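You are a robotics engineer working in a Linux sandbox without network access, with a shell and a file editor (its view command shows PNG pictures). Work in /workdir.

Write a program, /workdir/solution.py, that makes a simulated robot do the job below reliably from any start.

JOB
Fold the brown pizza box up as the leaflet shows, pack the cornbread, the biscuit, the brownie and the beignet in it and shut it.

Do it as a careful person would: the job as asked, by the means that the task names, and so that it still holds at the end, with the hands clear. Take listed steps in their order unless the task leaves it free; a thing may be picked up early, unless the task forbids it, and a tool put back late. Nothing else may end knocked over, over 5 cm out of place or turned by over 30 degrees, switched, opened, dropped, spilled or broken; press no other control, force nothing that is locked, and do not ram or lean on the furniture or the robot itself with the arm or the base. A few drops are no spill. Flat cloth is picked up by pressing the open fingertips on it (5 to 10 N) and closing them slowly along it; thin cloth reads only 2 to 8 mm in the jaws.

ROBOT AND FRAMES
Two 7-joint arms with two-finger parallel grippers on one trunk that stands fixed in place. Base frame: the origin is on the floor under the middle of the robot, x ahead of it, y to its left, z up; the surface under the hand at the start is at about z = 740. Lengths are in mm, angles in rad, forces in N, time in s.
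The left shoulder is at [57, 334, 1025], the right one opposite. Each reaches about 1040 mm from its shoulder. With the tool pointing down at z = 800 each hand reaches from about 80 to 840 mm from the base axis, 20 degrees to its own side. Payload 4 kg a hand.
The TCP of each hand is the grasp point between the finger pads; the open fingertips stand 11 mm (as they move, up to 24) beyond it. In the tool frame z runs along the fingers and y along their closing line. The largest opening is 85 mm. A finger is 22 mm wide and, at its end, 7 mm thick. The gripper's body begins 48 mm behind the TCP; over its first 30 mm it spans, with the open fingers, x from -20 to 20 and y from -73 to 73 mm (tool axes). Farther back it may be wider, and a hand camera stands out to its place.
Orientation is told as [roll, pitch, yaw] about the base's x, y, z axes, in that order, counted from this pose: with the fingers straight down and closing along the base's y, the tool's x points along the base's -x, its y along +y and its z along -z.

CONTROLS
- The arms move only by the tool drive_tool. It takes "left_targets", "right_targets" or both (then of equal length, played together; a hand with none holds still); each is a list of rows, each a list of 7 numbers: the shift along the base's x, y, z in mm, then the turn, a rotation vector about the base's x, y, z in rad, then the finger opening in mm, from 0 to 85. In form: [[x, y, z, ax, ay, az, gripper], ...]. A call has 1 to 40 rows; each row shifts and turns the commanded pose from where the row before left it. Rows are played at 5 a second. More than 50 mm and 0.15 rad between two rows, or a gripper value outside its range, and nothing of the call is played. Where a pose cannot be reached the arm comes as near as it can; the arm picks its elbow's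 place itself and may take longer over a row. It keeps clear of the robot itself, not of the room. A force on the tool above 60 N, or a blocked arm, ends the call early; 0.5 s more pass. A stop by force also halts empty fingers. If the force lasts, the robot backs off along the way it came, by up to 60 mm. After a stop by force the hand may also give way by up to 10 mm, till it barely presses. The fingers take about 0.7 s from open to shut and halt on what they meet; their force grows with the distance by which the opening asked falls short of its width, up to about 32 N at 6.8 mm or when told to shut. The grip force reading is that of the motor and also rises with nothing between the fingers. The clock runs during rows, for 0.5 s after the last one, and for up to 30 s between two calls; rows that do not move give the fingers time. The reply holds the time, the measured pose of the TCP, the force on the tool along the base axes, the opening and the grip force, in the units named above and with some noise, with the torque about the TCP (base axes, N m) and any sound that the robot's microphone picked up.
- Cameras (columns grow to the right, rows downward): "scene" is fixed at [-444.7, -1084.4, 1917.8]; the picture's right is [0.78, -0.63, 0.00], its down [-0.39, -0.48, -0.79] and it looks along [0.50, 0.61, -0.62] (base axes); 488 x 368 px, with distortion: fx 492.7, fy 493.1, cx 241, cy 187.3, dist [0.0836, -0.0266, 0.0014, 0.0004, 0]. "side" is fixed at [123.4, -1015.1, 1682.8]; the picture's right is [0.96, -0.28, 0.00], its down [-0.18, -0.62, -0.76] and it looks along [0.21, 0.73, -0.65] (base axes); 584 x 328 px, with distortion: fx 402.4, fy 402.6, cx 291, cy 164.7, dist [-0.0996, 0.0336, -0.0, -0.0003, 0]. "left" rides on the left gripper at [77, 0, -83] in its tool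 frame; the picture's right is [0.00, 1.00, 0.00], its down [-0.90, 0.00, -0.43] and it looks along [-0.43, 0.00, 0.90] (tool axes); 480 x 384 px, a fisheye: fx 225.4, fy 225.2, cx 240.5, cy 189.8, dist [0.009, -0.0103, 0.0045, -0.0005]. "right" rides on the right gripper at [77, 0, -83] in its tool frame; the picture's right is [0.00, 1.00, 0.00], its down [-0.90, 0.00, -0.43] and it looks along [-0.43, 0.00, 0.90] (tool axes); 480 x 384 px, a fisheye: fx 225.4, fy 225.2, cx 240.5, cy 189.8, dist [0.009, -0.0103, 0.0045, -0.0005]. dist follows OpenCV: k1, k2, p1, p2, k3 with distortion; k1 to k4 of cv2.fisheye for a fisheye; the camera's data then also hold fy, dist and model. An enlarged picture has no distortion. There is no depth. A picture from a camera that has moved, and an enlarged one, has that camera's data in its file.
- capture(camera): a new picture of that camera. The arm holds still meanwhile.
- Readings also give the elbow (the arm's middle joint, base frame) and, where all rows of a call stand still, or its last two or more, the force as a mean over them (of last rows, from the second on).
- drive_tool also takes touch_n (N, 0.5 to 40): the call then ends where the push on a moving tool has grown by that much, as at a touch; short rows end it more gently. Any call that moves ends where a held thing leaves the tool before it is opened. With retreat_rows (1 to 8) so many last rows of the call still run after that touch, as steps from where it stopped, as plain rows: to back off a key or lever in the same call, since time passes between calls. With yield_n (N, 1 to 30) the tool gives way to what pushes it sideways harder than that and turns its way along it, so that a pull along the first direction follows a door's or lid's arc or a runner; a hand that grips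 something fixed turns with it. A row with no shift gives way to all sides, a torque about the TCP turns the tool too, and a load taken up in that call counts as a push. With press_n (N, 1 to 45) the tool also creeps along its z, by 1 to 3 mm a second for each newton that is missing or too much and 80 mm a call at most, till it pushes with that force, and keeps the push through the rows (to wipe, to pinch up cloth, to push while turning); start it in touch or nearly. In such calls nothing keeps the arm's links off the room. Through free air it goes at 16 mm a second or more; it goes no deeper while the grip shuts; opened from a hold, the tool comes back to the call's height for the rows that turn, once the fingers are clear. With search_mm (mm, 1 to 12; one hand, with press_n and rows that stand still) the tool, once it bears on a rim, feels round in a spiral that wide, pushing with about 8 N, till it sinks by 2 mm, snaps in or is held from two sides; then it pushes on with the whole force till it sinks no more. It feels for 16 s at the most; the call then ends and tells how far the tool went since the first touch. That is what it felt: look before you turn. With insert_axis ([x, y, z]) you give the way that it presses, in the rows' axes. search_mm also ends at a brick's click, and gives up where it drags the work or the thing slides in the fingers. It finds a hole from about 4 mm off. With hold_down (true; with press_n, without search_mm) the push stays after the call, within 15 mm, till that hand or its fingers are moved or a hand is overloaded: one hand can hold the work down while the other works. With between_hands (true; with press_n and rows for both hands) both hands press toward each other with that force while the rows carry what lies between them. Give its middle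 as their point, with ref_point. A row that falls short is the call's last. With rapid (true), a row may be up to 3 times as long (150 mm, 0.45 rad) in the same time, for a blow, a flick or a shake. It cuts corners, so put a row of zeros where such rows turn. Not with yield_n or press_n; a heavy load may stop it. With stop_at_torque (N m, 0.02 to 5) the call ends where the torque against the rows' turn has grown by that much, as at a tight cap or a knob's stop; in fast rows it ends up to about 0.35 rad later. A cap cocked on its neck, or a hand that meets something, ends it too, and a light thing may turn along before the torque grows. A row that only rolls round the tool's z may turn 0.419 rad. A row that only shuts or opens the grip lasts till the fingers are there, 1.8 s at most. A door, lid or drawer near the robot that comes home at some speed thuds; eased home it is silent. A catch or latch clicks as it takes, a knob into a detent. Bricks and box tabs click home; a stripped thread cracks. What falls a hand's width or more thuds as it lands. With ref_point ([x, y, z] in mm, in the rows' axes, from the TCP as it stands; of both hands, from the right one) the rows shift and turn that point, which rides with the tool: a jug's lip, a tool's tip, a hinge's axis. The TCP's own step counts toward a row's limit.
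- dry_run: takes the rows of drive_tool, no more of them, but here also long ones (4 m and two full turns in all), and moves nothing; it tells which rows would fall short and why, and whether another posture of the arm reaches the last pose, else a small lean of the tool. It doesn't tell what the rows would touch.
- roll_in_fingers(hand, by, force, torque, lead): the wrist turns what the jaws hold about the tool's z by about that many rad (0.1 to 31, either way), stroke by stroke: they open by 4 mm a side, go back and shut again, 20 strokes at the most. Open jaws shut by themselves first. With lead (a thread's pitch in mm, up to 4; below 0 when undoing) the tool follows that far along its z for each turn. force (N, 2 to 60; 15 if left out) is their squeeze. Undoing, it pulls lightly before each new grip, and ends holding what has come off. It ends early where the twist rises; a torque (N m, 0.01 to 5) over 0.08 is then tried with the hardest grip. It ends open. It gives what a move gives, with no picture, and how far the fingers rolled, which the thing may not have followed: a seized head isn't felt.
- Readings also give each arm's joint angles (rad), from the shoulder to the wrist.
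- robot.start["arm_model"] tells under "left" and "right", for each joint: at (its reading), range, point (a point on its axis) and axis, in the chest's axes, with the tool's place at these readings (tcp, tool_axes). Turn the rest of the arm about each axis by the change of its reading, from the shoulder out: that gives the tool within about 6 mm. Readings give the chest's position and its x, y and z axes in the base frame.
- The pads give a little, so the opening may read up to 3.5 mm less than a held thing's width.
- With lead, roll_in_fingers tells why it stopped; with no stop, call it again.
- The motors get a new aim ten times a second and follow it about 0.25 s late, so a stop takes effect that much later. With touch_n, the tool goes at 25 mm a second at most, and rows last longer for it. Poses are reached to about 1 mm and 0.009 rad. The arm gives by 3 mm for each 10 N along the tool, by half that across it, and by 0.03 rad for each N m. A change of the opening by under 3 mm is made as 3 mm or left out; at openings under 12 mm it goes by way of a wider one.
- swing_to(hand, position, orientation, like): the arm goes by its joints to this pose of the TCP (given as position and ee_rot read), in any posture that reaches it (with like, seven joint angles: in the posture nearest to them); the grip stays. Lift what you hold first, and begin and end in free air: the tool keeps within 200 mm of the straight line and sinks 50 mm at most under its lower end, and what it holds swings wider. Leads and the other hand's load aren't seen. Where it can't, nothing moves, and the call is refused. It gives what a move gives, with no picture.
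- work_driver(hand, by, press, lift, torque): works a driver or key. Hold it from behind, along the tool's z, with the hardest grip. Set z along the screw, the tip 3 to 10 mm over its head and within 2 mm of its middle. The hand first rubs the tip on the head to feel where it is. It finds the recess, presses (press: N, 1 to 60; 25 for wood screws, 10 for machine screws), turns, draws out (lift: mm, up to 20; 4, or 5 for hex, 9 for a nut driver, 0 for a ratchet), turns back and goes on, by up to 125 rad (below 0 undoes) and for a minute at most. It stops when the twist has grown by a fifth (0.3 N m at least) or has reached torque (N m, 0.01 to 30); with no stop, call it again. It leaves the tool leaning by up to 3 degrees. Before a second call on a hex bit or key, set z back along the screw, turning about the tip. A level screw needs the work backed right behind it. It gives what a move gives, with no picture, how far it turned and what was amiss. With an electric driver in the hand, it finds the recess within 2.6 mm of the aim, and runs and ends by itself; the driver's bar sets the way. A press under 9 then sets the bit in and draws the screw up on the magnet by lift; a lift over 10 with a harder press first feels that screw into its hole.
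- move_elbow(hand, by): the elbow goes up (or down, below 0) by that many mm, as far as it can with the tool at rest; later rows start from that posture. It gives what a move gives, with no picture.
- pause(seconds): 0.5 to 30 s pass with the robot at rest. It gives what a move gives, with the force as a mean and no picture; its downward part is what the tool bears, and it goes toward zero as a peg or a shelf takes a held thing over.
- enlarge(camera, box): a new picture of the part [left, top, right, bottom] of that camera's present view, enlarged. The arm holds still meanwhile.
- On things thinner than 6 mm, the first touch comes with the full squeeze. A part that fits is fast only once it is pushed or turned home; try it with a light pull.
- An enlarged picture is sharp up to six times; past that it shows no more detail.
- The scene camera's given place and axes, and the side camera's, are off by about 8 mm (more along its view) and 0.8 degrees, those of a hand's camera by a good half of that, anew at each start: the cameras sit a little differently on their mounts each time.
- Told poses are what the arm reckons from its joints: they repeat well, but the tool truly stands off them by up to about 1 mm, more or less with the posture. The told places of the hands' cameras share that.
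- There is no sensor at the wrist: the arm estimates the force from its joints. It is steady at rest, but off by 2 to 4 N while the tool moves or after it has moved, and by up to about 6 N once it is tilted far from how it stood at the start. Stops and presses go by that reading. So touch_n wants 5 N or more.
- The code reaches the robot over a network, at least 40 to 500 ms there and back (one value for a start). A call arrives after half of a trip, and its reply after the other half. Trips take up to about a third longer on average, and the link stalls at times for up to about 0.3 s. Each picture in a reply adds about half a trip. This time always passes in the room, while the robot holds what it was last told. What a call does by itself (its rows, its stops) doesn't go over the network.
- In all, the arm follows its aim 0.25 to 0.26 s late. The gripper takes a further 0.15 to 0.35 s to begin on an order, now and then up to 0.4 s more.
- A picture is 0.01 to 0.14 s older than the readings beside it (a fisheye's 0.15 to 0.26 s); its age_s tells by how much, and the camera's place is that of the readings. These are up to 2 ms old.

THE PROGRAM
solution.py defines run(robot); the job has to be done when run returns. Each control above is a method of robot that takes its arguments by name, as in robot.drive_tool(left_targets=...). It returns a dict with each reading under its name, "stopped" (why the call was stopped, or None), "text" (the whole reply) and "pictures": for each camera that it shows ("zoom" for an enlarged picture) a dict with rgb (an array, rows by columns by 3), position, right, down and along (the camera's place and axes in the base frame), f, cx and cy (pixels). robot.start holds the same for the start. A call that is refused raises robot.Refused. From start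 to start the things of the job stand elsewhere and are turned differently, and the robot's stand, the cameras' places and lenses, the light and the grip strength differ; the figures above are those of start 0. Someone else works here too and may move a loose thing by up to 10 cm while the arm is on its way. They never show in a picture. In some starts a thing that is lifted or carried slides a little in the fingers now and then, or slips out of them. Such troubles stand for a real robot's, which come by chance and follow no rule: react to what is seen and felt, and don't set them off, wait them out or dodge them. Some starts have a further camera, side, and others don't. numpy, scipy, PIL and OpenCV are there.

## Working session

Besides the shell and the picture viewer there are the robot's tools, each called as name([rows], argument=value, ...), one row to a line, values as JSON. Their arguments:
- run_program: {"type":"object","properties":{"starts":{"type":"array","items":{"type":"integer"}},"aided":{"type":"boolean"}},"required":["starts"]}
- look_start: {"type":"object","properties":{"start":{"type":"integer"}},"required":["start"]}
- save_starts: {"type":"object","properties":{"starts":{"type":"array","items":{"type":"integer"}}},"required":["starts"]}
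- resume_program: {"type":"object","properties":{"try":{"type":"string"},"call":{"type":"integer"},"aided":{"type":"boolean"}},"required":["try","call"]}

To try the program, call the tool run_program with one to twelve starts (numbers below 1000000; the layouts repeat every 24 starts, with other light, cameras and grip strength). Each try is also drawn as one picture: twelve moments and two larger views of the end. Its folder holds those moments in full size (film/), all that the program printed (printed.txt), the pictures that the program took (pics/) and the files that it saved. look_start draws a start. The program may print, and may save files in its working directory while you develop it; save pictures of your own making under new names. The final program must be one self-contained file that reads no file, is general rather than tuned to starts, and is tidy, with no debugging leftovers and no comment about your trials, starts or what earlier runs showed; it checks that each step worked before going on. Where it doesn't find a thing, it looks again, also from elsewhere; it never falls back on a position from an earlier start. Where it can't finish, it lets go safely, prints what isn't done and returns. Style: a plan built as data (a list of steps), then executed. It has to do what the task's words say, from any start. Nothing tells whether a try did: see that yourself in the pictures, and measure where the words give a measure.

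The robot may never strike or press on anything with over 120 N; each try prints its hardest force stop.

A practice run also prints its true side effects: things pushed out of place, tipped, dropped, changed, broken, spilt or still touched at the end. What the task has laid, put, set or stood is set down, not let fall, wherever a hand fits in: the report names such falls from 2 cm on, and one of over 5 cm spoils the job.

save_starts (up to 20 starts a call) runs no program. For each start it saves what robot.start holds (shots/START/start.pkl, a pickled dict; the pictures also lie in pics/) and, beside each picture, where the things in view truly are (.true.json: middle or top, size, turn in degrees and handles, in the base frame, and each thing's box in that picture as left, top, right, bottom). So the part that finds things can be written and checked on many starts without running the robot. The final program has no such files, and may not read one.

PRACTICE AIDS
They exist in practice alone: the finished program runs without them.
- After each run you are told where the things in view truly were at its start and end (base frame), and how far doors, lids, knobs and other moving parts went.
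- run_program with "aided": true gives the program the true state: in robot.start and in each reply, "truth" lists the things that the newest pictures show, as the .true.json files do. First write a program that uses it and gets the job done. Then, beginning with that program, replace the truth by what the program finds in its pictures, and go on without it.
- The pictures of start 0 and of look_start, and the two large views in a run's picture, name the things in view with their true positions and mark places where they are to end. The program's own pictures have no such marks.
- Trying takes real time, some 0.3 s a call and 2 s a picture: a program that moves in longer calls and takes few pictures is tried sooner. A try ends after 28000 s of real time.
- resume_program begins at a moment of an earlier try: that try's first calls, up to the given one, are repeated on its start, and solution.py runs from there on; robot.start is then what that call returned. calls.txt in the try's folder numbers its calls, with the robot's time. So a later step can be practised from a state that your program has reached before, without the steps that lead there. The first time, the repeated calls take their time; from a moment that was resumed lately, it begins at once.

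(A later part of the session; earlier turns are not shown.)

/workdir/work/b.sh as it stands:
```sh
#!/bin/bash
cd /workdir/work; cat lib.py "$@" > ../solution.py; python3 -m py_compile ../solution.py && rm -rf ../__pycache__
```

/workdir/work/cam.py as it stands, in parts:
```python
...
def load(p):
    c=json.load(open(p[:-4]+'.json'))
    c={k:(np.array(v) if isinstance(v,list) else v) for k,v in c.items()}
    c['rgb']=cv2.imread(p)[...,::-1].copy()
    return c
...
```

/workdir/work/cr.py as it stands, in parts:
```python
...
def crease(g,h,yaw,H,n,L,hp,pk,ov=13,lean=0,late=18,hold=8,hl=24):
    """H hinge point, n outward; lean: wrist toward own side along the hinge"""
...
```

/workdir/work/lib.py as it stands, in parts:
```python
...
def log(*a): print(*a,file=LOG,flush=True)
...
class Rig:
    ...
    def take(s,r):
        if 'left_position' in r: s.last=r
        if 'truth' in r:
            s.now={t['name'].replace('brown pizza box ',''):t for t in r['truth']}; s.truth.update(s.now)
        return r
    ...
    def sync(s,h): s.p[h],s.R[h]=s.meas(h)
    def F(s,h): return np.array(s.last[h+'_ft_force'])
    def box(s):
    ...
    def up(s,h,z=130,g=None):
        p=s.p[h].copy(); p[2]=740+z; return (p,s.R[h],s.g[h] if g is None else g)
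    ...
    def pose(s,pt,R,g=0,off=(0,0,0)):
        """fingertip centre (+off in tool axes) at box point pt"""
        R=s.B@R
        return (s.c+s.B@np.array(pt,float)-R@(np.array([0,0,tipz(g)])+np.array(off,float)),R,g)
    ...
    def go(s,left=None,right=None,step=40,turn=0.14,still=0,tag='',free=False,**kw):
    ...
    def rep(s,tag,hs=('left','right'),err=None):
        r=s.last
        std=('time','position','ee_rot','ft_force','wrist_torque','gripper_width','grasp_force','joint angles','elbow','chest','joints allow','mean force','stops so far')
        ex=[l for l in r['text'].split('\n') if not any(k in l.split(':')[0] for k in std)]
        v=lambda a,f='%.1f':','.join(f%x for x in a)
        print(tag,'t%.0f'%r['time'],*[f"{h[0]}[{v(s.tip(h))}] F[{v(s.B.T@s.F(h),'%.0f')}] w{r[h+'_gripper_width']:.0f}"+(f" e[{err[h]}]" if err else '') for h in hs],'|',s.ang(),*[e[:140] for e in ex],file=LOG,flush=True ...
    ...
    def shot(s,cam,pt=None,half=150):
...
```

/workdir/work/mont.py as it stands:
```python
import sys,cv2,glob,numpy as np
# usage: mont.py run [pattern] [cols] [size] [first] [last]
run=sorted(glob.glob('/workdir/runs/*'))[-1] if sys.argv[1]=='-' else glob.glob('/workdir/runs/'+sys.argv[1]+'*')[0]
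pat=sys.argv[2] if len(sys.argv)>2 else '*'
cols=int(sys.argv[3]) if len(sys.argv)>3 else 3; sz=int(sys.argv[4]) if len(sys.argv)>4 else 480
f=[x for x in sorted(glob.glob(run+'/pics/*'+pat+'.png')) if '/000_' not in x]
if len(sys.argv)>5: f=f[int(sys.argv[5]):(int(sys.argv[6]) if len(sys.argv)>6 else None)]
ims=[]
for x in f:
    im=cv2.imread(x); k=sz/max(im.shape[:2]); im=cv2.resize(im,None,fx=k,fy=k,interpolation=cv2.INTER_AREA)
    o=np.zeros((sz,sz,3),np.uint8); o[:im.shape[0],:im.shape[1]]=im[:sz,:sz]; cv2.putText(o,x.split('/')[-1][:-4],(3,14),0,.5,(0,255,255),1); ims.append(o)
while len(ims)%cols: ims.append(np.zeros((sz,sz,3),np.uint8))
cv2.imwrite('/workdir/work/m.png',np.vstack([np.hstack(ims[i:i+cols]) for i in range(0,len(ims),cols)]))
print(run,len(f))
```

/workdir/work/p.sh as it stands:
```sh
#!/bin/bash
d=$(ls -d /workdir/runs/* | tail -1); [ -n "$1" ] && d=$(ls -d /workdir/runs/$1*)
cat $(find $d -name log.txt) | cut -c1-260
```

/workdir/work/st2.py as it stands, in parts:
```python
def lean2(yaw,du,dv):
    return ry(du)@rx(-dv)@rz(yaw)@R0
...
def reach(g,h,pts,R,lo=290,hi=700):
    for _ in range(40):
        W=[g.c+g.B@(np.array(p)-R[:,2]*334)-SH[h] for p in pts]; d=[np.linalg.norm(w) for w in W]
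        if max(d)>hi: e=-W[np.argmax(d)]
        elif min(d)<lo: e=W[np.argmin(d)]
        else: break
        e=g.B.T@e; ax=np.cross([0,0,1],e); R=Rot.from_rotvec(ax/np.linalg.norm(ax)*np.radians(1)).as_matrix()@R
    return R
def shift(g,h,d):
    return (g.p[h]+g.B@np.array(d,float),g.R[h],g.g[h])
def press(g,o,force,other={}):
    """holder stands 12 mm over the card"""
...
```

```bash
cd /workdir
cat > work/back.py <<'EOF'
def sind(a): return np.sin(np.radians(a))
def cosd(a): return np.cos(np.radians(a))
def back(g,flap=58):
    RH=reach(g,'left',[(0,20,0)],lean2(270,0,24))
    def P(e,w,out=0,top=25):
        lam=min(flap-90+e,top); r=228.5+2*min(e/20,1)
        return g.pose((0,-91.5-r*cosd(e)+(16+out)*sind(lam),1.5+r*sind(e)+(16+out)*cosd(lam)),lean2(180,0,lam),w)
    g.go(left=g.pose((0,20,90),RH,0),right=P(0,30,70))
    g.go(left=g.pose((0,20,18),RH,0),right=P(0,30,40),free=True)
    press(g,'left',30,dict(right=P(0,30)))
    g.go(right=P(0,0),still=4,tag='pinch')
    g.go(right=[P(e,0) for e in range(5,46,5)],step=20,tag='e45')
    g.go(right=[P(e,0) for e in np.linspace(50,92,9)],step=20,tag='e92')
    g.take(g.r.pause(seconds=8))
    g.go(right=[P(e,0) for e in np.linspace(87,52,8)],step=20,tag='e52')
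    g.go(right=P(52,30),still=3); g.sync('right')
    g.go(right=P(52,30,60),left=g.up('left',90),free=True,tag='free'); g.box()
def shut(g):
    RL=lean2(270,0,38)
    def P(a,r,w,lam,out=0):
        d=np.array([-cosd(a),sind(a)]); n=np.array([-sind(a),-cosd(a)])
        q=(np.array([-91.5,1.5])+(55+r)*d if a<=90 else np.array([-91.5,56.5])+r*d)+n*(1.5+out)
        y=np.array([cosd(lam),-sind(lam)]); side=np.clip(-(n@y)*4,-1,1)
        return g.pose((0,*q),lean2(180,0,lam),w,(0,-(w/2+3.5+3.5*side),0))
    g.go(left=g.pose((0,80,110),RL,0),right=g.pose((0,-330,260),lean2(180,0,-20),0))
    g.go(left=g.pose((0,80,80),RL,0),right=g.pose((0,-300,110),lean2(180,0,-58),0),free=True)
    press(g,'left',28,dict(right=P(50,135,0,-60,25))); g.rep('held')
    g.go(right=[P(a,135-(a-50)*.9,max(a-60,0),-60+(a-50)*.55) for a in range(50,91,5)],step=15,tag='a90')
    for lo,hi in ((95,120),(125,140),(145,160)):
        g.go(right=[P(a,np.interp(a,[90,150],[99,76]),np.interp(a,[90,130],[30,85]),np.interp(a,[90,140],[-38,-30])) for a in range(lo,hi+1,5)],step=12,tag=f'a{hi}')
        if hi==140: g.shot('scene',(0,0,60),200)
    g.shot('scene',(0,0,60),200)
    Q=lambda v,z,lam:g.pose((0,v,z),lean2(270,0,lam),0,(-11,0,0))
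    g.go(left=[Q(78,72,38),Q(130,72,38),Q(130,78,0)],step=20,free=True,tag='away')
    g.go(left=[Q(112,78,0),Q(100,70,4),Q(88,64,10),Q(77,63,15)],step=6,tag='tuck')
    g.shot('scene',(0,0,60),200)
    g.go(right=P(168,76,85,-30),step=3,tag='a168')
    g.go(right=P(175,75,85,-30),step=3,tag='a175')
    g.go(left=[Q(100,66,15),Q(130,100,15)],step=15,tag='off')
    g.go(right=P(186,74,85,-30),step=3,tag='a186')
    g.shot('scene',(0,0,60),200)
    g.take(g.r.pause(seconds=8))
    g.go(right=[shift(g,'right',(0,-6,10)),shift(g,'right',(0,-20,90))],step=6,tag='rel')
    for _ in range(3): g.take(g.r.pause(seconds=10)); g.rep('wait',[])
    g.shot('scene',(0,0,60),200)
EOF
cat > work/e16.py <<'EOF'
def run(robot):
    g=Rig(robot); g.shot('right'); g.box()
    back(g); g.shot('left'); shut(g)
EOF
work/b.sh st2.py cr.py back.py e16.py
```

```text
(no output)
```

resume_program(try="021_start9", call=174, aided=true)

```text
start 9: the program ran to its end; ended at 479 s after 39 calls; force stops 0; side effects: none; picture: runs/022_start9/film.png
truly, at the start (base frame, mm): brown pizza box middle [463.0, -234.0, 741.0], turned 155.0 degrees; cornbread middle [398.0, 188.0, 764.0], turned -89.0 degrees; brown pizza box inside top [462.0, -235.0, 743.0], turned 155.0 degrees; biscuit middle [394.0, 104.0, 765.0], turned -93.0 degrees; brownie middle [483.0, 184.0, 762.0], turned -96.0 degrees; beignet middle [479.0, 99.0, 764.0], turned -86.0 degrees; brown pizza box right side middle [360.0, -185.0, 741.0], turned to -0.0 degrees (shut 90.0, open 0.0); blue serving board middle [438.0, 144.0, 745.0], turned -93.0 degrees; brown pizza box right front ear middle [410.0, -79.0, 741.0], turned to -0.0 degrees (shut 90.0, open 0.0); brown pizza box front wall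 middle [514.0, -126.0, 741.0], turned to -0.0 degrees (shut 90.0, open 0.0); box leaflet middle [639.0, 285.0, 873.0], turned -90.0 degrees; brown pizza box wall top middle [527.0, -98.0, 741.0], turned to -0.0 degrees (shut 90.0, open 0.0); brown pizza box inner wall middle [540.0, -71.0, 741.0], turned to -0.0 degrees (shut 90.0, open 0.0); brown pizza box right back ear middle [310.0, -291.0, 741.0], turned to 0.0 degrees (shut 90.0, open 0.0); brown pizza box back wall middle [412.0, -342.0, 741.0], turned to -0.0 degrees (shut 90.0, open 0.0); brown pizza box left side middle [566.0, -283.0, 741.0], turned to -0.0 degrees (shut 90.0, open 0.0)
truly, at the end (base frame, mm): brown pizza box middle [484.0, -102.0, 741.0], turned 178.0 degrees; cornbread middle [398.0, 188.0, 764.0], turned -89.0 degrees; brown pizza box inside top [484.0, -104.0, 743.0], turned 178.0 degrees; biscuit middle [394.0, 104.0, 765.0], turned -93.0 degrees; brownie middle [483.0, 184.0, 762.0], turned -96.0 degrees; beignet middle [479.0, 99.0, 764.0], turned -86.0 degrees; brown pizza box wall top middle [486.0, -13.0, 797.0], turned to 87.2 degrees (shut 90.0, open 0.0); brown pizza box back wall middle [481.0, -194.0, 769.0], turned to 87.8 degrees (shut 90.0, open 0.0); brown pizza box lid middle [484.0, -109.0, 794.0], turned to 94.1 degrees (shut 90.0, open 0.0); brown pizza box front wall middle [486.0, -10.0, 769.0], turned to 89.5 degrees (shut 90.0, open 0.0); brown pizza box inner wall middle [486.0, -17.0, 770.0], turned to 92.2 degrees (shut 90.0, open 0.0); brown pizza box left back ear middle [539.0, -192.0, 769.0], turned to 89.5 degrees (shut 90.0, open 0.0); brown pizza box lid flap middle [486.0, -22.0, 768.0], turned to 85.6 degrees (shut 90.0, open 0.0); brown pizza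 box right back ear middle [424.0, -189.0, 769.0], turned to 89.5 degrees (shut 90.0, open 0.0); brown pizza box left lid wing middle [566.0, -109.0, 772.0], turned to 89.1 degrees (shut 90.0, open 0.0); brown pizza box right lid wing middle [401.0, -104.0, 772.0], turned to 88.1 degrees (shut 90.0, open 0.0)
truly, parts that move: brown pizza box right side turns from 90 (shut) to 0 (open) degrees: -0 at the start, -0 to 89.8 on the way, 89 at the end; brown pizza box right front ear turns from 90 (shut) to 0 (open) degrees: -0 at the start, -0 to 89.6 on the way, 89.6 at the end; brown pizza box front wall turns from 90 (shut) to 0 (open) degrees: -0 at the start, -0 to 90.5 on the way, 89.5 at the end; brown pizza box wall top turns from 90 (shut) to 0 (open) degrees: -0 at the start, -0 to 94.9 on the way, 87.2 at the end; brown pizza box inner wall turns from 90 (shut) to 0 (open) degrees: -0 at the start, -0 to 99.3 on the way, 92.2 at the end; brown pizza box right back ear turns from 90 (shut) to 0 (open) degrees: 0 at the start, 0 to 90 on the way, 89.5 at the end; brown pizza box back wall turns from 90 (shut) to 0 (open) degrees: -0 at the start, -1.1 to 90.4 on the way, 87.8 at the end; brown pizza box left side turns from 90 (shut) to 0 (open) degrees: -0 at the start, -0 to 89.8 on the way, 89.6 at the end
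```

```bash
cd /workdir; work/p.sh; python3 work/mont.py - '*zoom*' 3 400; grep -v drive $(ls -d runs/* | tail -1)/calls.txt | tail -14 | tr '\n' ';'
```

```text
pinch t380 r[-0.3,-328.1,15.7] F[-2,-1,-1] w3 e[-0,0,1] | FW90 IW86 LF58 LFE90 LLW90 LS90 RLW86 RS90 WT93 box(483,-102,741,179.0,0)
e45 t385 r[-0.2,-248.7,178.6] F[-1,4,-7] w3 e[-0,2,-1] | IW92 LBE79 LF50 LS89 RBE79 RS89 WT87 box(484,-106,744,178.0,1) lid32
e92 t389 r[0.8,-77.6,247.1] F[4,-1,-8] w3 e[1,-1,1] | BW78 IW99 LBE89 LF18 LS88 RS88 WT80 lid17
e52 t401 r[-0.1,-225.2,200.4] F[0,4,-7] w3 e[-0,3,2] | LBE86 LF53 LS89 RBE86 RS89 box(484,-106,741,178.0,0) lid10
free t405 l[-0.4,19.7,68.0] F[-1,2,-1] w0 e[-0,-1,0] r[0.1,-207.1,254.5] F[-1,-1,-0] w30 e[0,0,-0] | BW34 LBE84 LF49 RBE84 box(484,-105,741,178.0,0)
held t415 l[0.6,78.8,63.4] F[-5,3,30] w0 r[-0.8,-236.9,124.3] F[-3,-1,0] w0 | BW33 WT81 lid15
a90 t418 r[-0.2,-110.2,141.6] F[-2,-1,-1] w30 e[-0,0,-0] | BW69 IW95 RBE88 WT84 lid31
a120 t420 r[-0.2,-84.3,109.4] F[-2,-1,-0] w71 e[-0,0,-0] | BW85 IW94 LBE89 RBE89 WT86 lid37
a140 t422 r[0.3,-72.9,84.8] F[-1,-1,1] w85 e[0,0,-0] | BW90 LBE90 RBE90 RLW87 lid49
a160 t423 r[0.9,-60.5,68.1] F[-4,-7,12] w86 e[1,-2,5] | BW85 IW93 LBE89 LF35 RBE89 WT87 lid70
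away t426 l[0.1,140.1,77.5] F[1,-0,0] w0 e[0,-1,-0] | BW90 IW92 LBE90 LF36 RBE90 RLW88 box(484,-101,741,178.0,0) lid69
tuck t429 l[1.0,88.9,60.0] F[1,4,-0] w0 e[1,1,-0] | BW85 LBE89 LF95 RBE89 box(485,-102,741,178.0,0) lid71
a168 t430 r[1.6,-55.4,54.4] F[-1,-2,4] w86 e[2,-1,1] | BW86 LF103 lid79
a175 t432 r[1.6,-54.7,47.4] F[-2,-4,7] w86 e[2,-1,4] | BW87 LF104 LLW89 lid84
off t433 l[0.0,141.6,97.5] F[-0,-0,-1] w0 e[0,1,0] | LF91 box(484,-98,741,178.0,0) lid87
a186 t435 r[1.0,-54.0,32.6] F[-3,1,9] w86 e[1,0,3] | BW88 LBE90 LS90 RBE90 box(484,-99,741,178.0,0) lid94
rel t447 r[1.1,-75.0,118.6] F[-2,-0,-0] w85 e[1,-0,-0] | LF86 box(484,-102,741,178.0,0)
wait t458 | 
wait t469 | 
wait t479 | 
/workdir/runs/022_start9 5
174 370.5 s capture;175 370.7 s capture;183 397.5 s pause;187 405.0 s capture;196 421.6 s capture;197 421.7 s enlarge;199 423.2 s enlarge;202 428.7 s enlarge;207 435.0 s enlarge;208 443.6 s pause;210 458.0 s pause;211 468.6 s pause;212 479.2 s pause;213 479.3 s enlarge;
```

View /workdir/work/m.png

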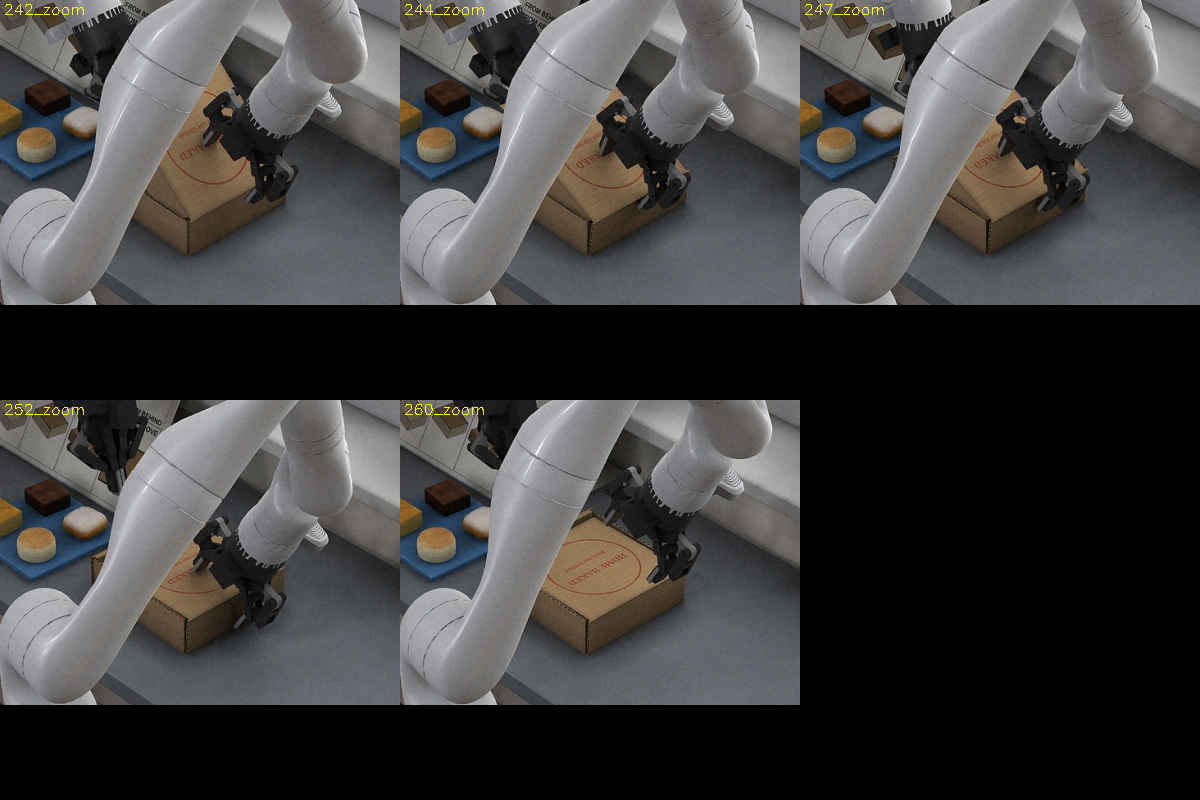

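```bash
cd /workdir
python3 - <<'EOF'
import json,glob,numpy as np
for s in range(24):
    T={}
    for f in glob.glob(f'/workdir/shots/{s}/pics/*.true.json'):
        d=json.load(open(f))
        for t in (d if isinstance(d,list) else d.get('things',d)): T[t['name']]=t
    L=T['box leaflet']['centre']; e=L[0]-335; b=T['brown pizza box']; B=T['blue serving board']
    a=np.radians(B['yaw']); ext=82.5*(abs(np.cos(a))+abs(np.sin(a)))
    print(s,'edge',int(e),'leafy',int(L[1]-210),'box',int(b['centre'][0]-e),int(b['centre'][1]),int(b['yaw']%360-180),'z',b['foot_top_z'][0],'board',int(B['centre'][0]-e),int(B['centre'][1]-ext),int(B['yaw']%90),[tuple(int(x) for x in T[n]['size']) for n in ('cornbread','biscuit','brownie','beignet')] if s%8==0 else '')
EOF
cat > work/e17.py <<'EOF'
def run(robot):
    g=Rig(robot); g.shot('left'); g.box()
    g.go(left=g.pose((0,250,150),lean2(270,0,0),70),free=True,still=3); g.shot('left')
    def grip(w):
        r=g.go(left=(g.p['left'],g.R['left'],w),still=3); return f"{w:.1f}:{r['left_gripper_width']:.1f}/{r['left_grasp_force']:.1f}"
    log('empty',*[grip(w) for w in (60,56,52,48,54,50,46,70)])
    for name,spot,last in (('cornbread',(36,-38),2),('biscuit',(-36,-38),3),('brownie',(36,35),4),('beignet',(-36,35),5)):
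        t=g.truth[name]; q=g.B.T@(np.array(t['centre'])-g.c); yaw=(t['yaw']-g.yaw-270+45)%90-45+270
        k=int(round((yaw+g.yaw-t['yaw'])/90))%2; W=t['size'][1-k]
        P=lambda z,w:(g.pose((q[0],q[1],z),lean2(yaw,0,0),W)[0],g.B@lean2(yaw,0,0),w)
        g.go(left=P(110,W+12)); g.go(left=P(60,W+12),free=True); g.go(left=P(24,W+12),step=12,free=True)
        o=[]
        for d in np.arange(-1,last+.1,1): o.append(grip(W-d)); grip(W+5) if d<last else 0
        log(name,W,*o)
        w=W-last
        g.go(left=P(110,w),step=15); log('  up',g.truth[name]['centre'],g.last['left_gripper_width'],g.last['left_grasp_force'],g.F('left'))
        Q=lambda z,w:(g.pose((*spot,z),lean2(270,0,0),W)[0],g.B@lean2(270,0,0),w)
        g.go(left=Q(100,w),step=25,free=True); g.go(left=Q(40,w),step=15,free=True); g.go(left=Q(17.5,w),step=6,tag='set')
        g.go(left=Q(17.5,W+5),still=2); g.sync('left'); g.go(left=Q(110,W+5),step=20,free=True)
        log('  at',g.B.T@(np.array(g.truth[name]['centre'])-g.c),g.truth[name]['yaw'],g.truth[name]['size'])
        g.shot('left')
EOF
work/b.sh st2.py e17.py
```

```text
Traceback (most recent call last):
  File "<stdin>", line 7, in <module>
KeyError: 'blue serving board'
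```

resume_program(try="022_start9", call=187, aided=true)

```text
start 9: the program ran to its end; ended at 556 s after 92 calls; force stops 0; side effects: none; picture: runs/023_start9/film.png
truly, at the start (base frame, mm): brown pizza box middle [463.0, -234.0, 741.0], turned 155.0 degrees; cornbread middle [398.0, 188.0, 764.0], turned -89.0 degrees; brown pizza box inside top [462.0, -235.0, 743.0], turned 155.0 degrees; biscuit middle [394.0, 104.0, 765.0], turned -93.0 degrees; brownie middle [483.0, 184.0, 762.0], turned -96.0 degrees; beignet middle [479.0, 99.0, 764.0], turned -86.0 degrees; brown pizza box right side middle [360.0, -185.0, 741.0], turned to -0.0 degrees (shut 90.0, open 0.0); blue serving board middle [438.0, 144.0, 745.0], turned -93.0 degrees; brown pizza box right front ear middle [410.0, -79.0, 741.0], turned to -0.0 degrees (shut 90.0, open 0.0); brown pizza box front wall middle [514.0, -126.0, 741.0], turned to -0.0 degrees (shut 90.0, open 0.0); box leaflet middle [639.0, 285.0, 873.0], turned -90.0 degrees; brown pizza box wall top middle [527.0, -98.0, 741.0], turned to -0.0 degrees (shut 90.0, open 0.0); brown pizza box inner wall middle [540.0, -71.0, 741.0], turned to -0.0 degrees (shut 90.0, open 0.0); brown pizza box right back ear middle [310.0, -291.0, 741.0], turned to 0.0 degrees (shut 90.0, open 0.0); brown pizza box back wall middle [412.0, -342.0, 741.0], turned to -0.0 degrees (shut 90.0, open 0.0); brown pizza box left side middle [566.0, -283.0, 741.0], turned to -0.0 degrees (shut 90.0, open 0.0)
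truly, at the end (base frame, mm): brown pizza box middle [484.0, -105.0, 741.0], turned 178.0 degrees; cornbread middle [518.0, -144.0, 757.0], turned -91.0 degrees; brown pizza box inside top [484.0, -106.0, 743.0], turned 178.0 degrees; biscuit middle [446.0, -142.0, 758.0], turned -92.0 degrees; brownie middle [521.0, -70.0, 755.0], turned -91.0 degrees; beignet middle [448.0, -69.0, 757.0], turned -91.0 degrees; brown pizza box wall top middle [486.0, -16.0, 797.0], turned to 79.8 degrees (shut 90.0, open 0.0); brown pizza box lid flap middle [477.0, -350.0, 927.0], turned to 49.2 degrees (shut 90.0, open 0.0); brown pizza box inner wall middle [486.0, -20.0, 771.0], turned to 99.3 degrees (shut 90.0, open 0.0); brown pizza box right side middle [397.0, -102.0, 769.0], turned to 88.6 degrees (shut 90.0, open 0.0); brown pizza box front wall middle [486.0, -13.0, 769.0], turned to 89.6 degrees (shut 90.0, open 0.0); brown pizza box left front ear middle [544.0, -18.0, 770.0], turned to 89.9 degrees (shut 90.0, open 0.0); brown pizza box right back ear middle [423.0, -194.0, 770.0], turned to 83.8 degrees (shut 90.0, open 0.0); brown pizza box left side middle [571.0, -107.0, 769.0], turned to 88.6 degrees (shut 90.0, open 0.0); brown pizza box lid middle [479.0, -298.0, 839.0], turned to 15.0 degrees (shut 90.0, open 0.0); brown pizza box left lid wing middle [561.0, -286.0, 855.0], turned to 89.7 degrees (shut 90.0, open 0.0)
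truly, parts that move: brown pizza box right side turns from 90 (shut) to 0 (open) degrees: -0 at the start, -0 to 89.7 on the way, 88.6 at the end; brown pizza box right front ear turns from 90 (shut) to 0 (open) degrees: -0 at the start, -0 to -0 on the way, -0 at the end; brown pizza box front wall turns from 90 (shut) to 0 (open) degrees: -0 at the start, -0 to 89.6 on the way, 89.6 at the end; brown pizza box wall top turns from 90 (shut) to 0 (open) degrees: -0 at the start, -0 to 79.8 on the way, 79.8 at the end; brown pizza box inner wall turns from 90 (shut) to 0 (open) degrees: -0 at the start, -0 to 99.3 on the way, 99.3 at the end; brown pizza box right back ear turns from 90 (shut) to 0 (open) degrees: 0 at the start, 0 to 88.7 on the way, 83.8 at the end; brown pizza box back wall turns from 90 (shut) to 0 (open) degrees: -0 at the start, -0.1 to 79.3 on the way, 34.5 at the end; brown pizza box left side turns from 90 (shut) to 0 (open) degrees: -0 at the start, -0 to 89.7 on the way, 88.6 at the end
```

```bash
cd /workdir; work/p.sh; python3 work/mont.py - '*left*' 4 360
```

```text
empty 60.0:60.3/0.0 56.0:56.4/0.1 52.0:52.5/0.0 48.0:48.3/0.1 54.0:54.3/0.3 50.0:50.4/0.1 46.0:46.5/0.0 70.0:70.5/0.1
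cornbread 48.0 49.0:49.2/0.0 48.0:48.3/0.0 47.0:47.7/1.0 46.0:46.5/4.0
  up [397.0, 188.0, 850.0] 46.5 4.8 [1.1 1.4 0.6]
set t446 l[36.2,-38.1,17.0] F[-1,1,-1] w46 e[0,-0,-0] | BW34 FW90 IW99 LBE84 LF49 LLW90 LS89 RBE84 RS89 WT80 box(484,-105,741,178.0,0)
  at [ 35.5 -38.4  17. ] -91.0 [48.0, 48.0, 28.0]
biscuit 53.0 54.0:54.0/0.0 53.0:53.1/0.0 52.0:52.5/0.2 51.0:52.5/2.4 50.0:51.9/5.1
  up [393.0, 104.0, 852.0] 51.9 4.3 [-0.6  1.  -1.1]
set t478 l[-36.2,-38.3,17.4] F[0,2,-0] w52 e[-0,-0,0] | RLW86
  at [-36.5 -38.4  18. ] -92.0 [53.0, 53.0, 31.0]
brownie 46.0 47.0:47.7/0.0 46.0:46.5/0.1 45.0:45.6/0.8 44.0:43.2/1.8 43.0:43.5/1.3 42.0:41.1/3.0
  up [483.0, 185.0, 847.0] 41.1 2.2 [-1.2  1.8 -1.2]
set t513 l[36.6,34.6,16.6] F[-0,2,1] w41 e[1,-0,-0] | lid15
  at [36.4 35.6 15. ] -91.0 [50.0, 46.0, 24.0]
beignet 54.0 55.0:54.9/0.0 54.0:54.0/0.0 53.0:52.8/0.1 52.0:51.9/0.1 51.0:51.3/0.4 50.0:50.7/1.8 49.0:50.1/3.5
  up [479.0, 99.0, 850.0] 50.1 3.0 [-1.5  0.5 -1.9]
set t553 l[-36.3,34.1,16.4] F[-1,1,3] w50 e[-0,-1,-0] | 
  at [-36.6  34.6  17. ] -91.0 [54.0, 54.0, 29.0]
/workdir/runs/023_start9 7
```

```bash
cd /workdir; ls; ls work
```

```text
pics
runs
shots
solution.py
start0
work
b.sh
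back.py
cam.py
cr.py
e1.py
e10.py
e11.py
e12.py
e13.py
e14.py
e15.py
e16.py
e17.py
e2.py
e3.py
e4.py
e5.py
e6.py
e7.py
e8.py
e9.py
front.py
gm.py
leaf1.png
leaf2.png
leaf3.png
lib.py
m.png
m_left0.png
m_left1.png
m_right0.png
m_right1.png
m_scene0.png
m_scene1.png
mont.py
ortho.png
p.sh
st.py
st2.py
summ.py
```

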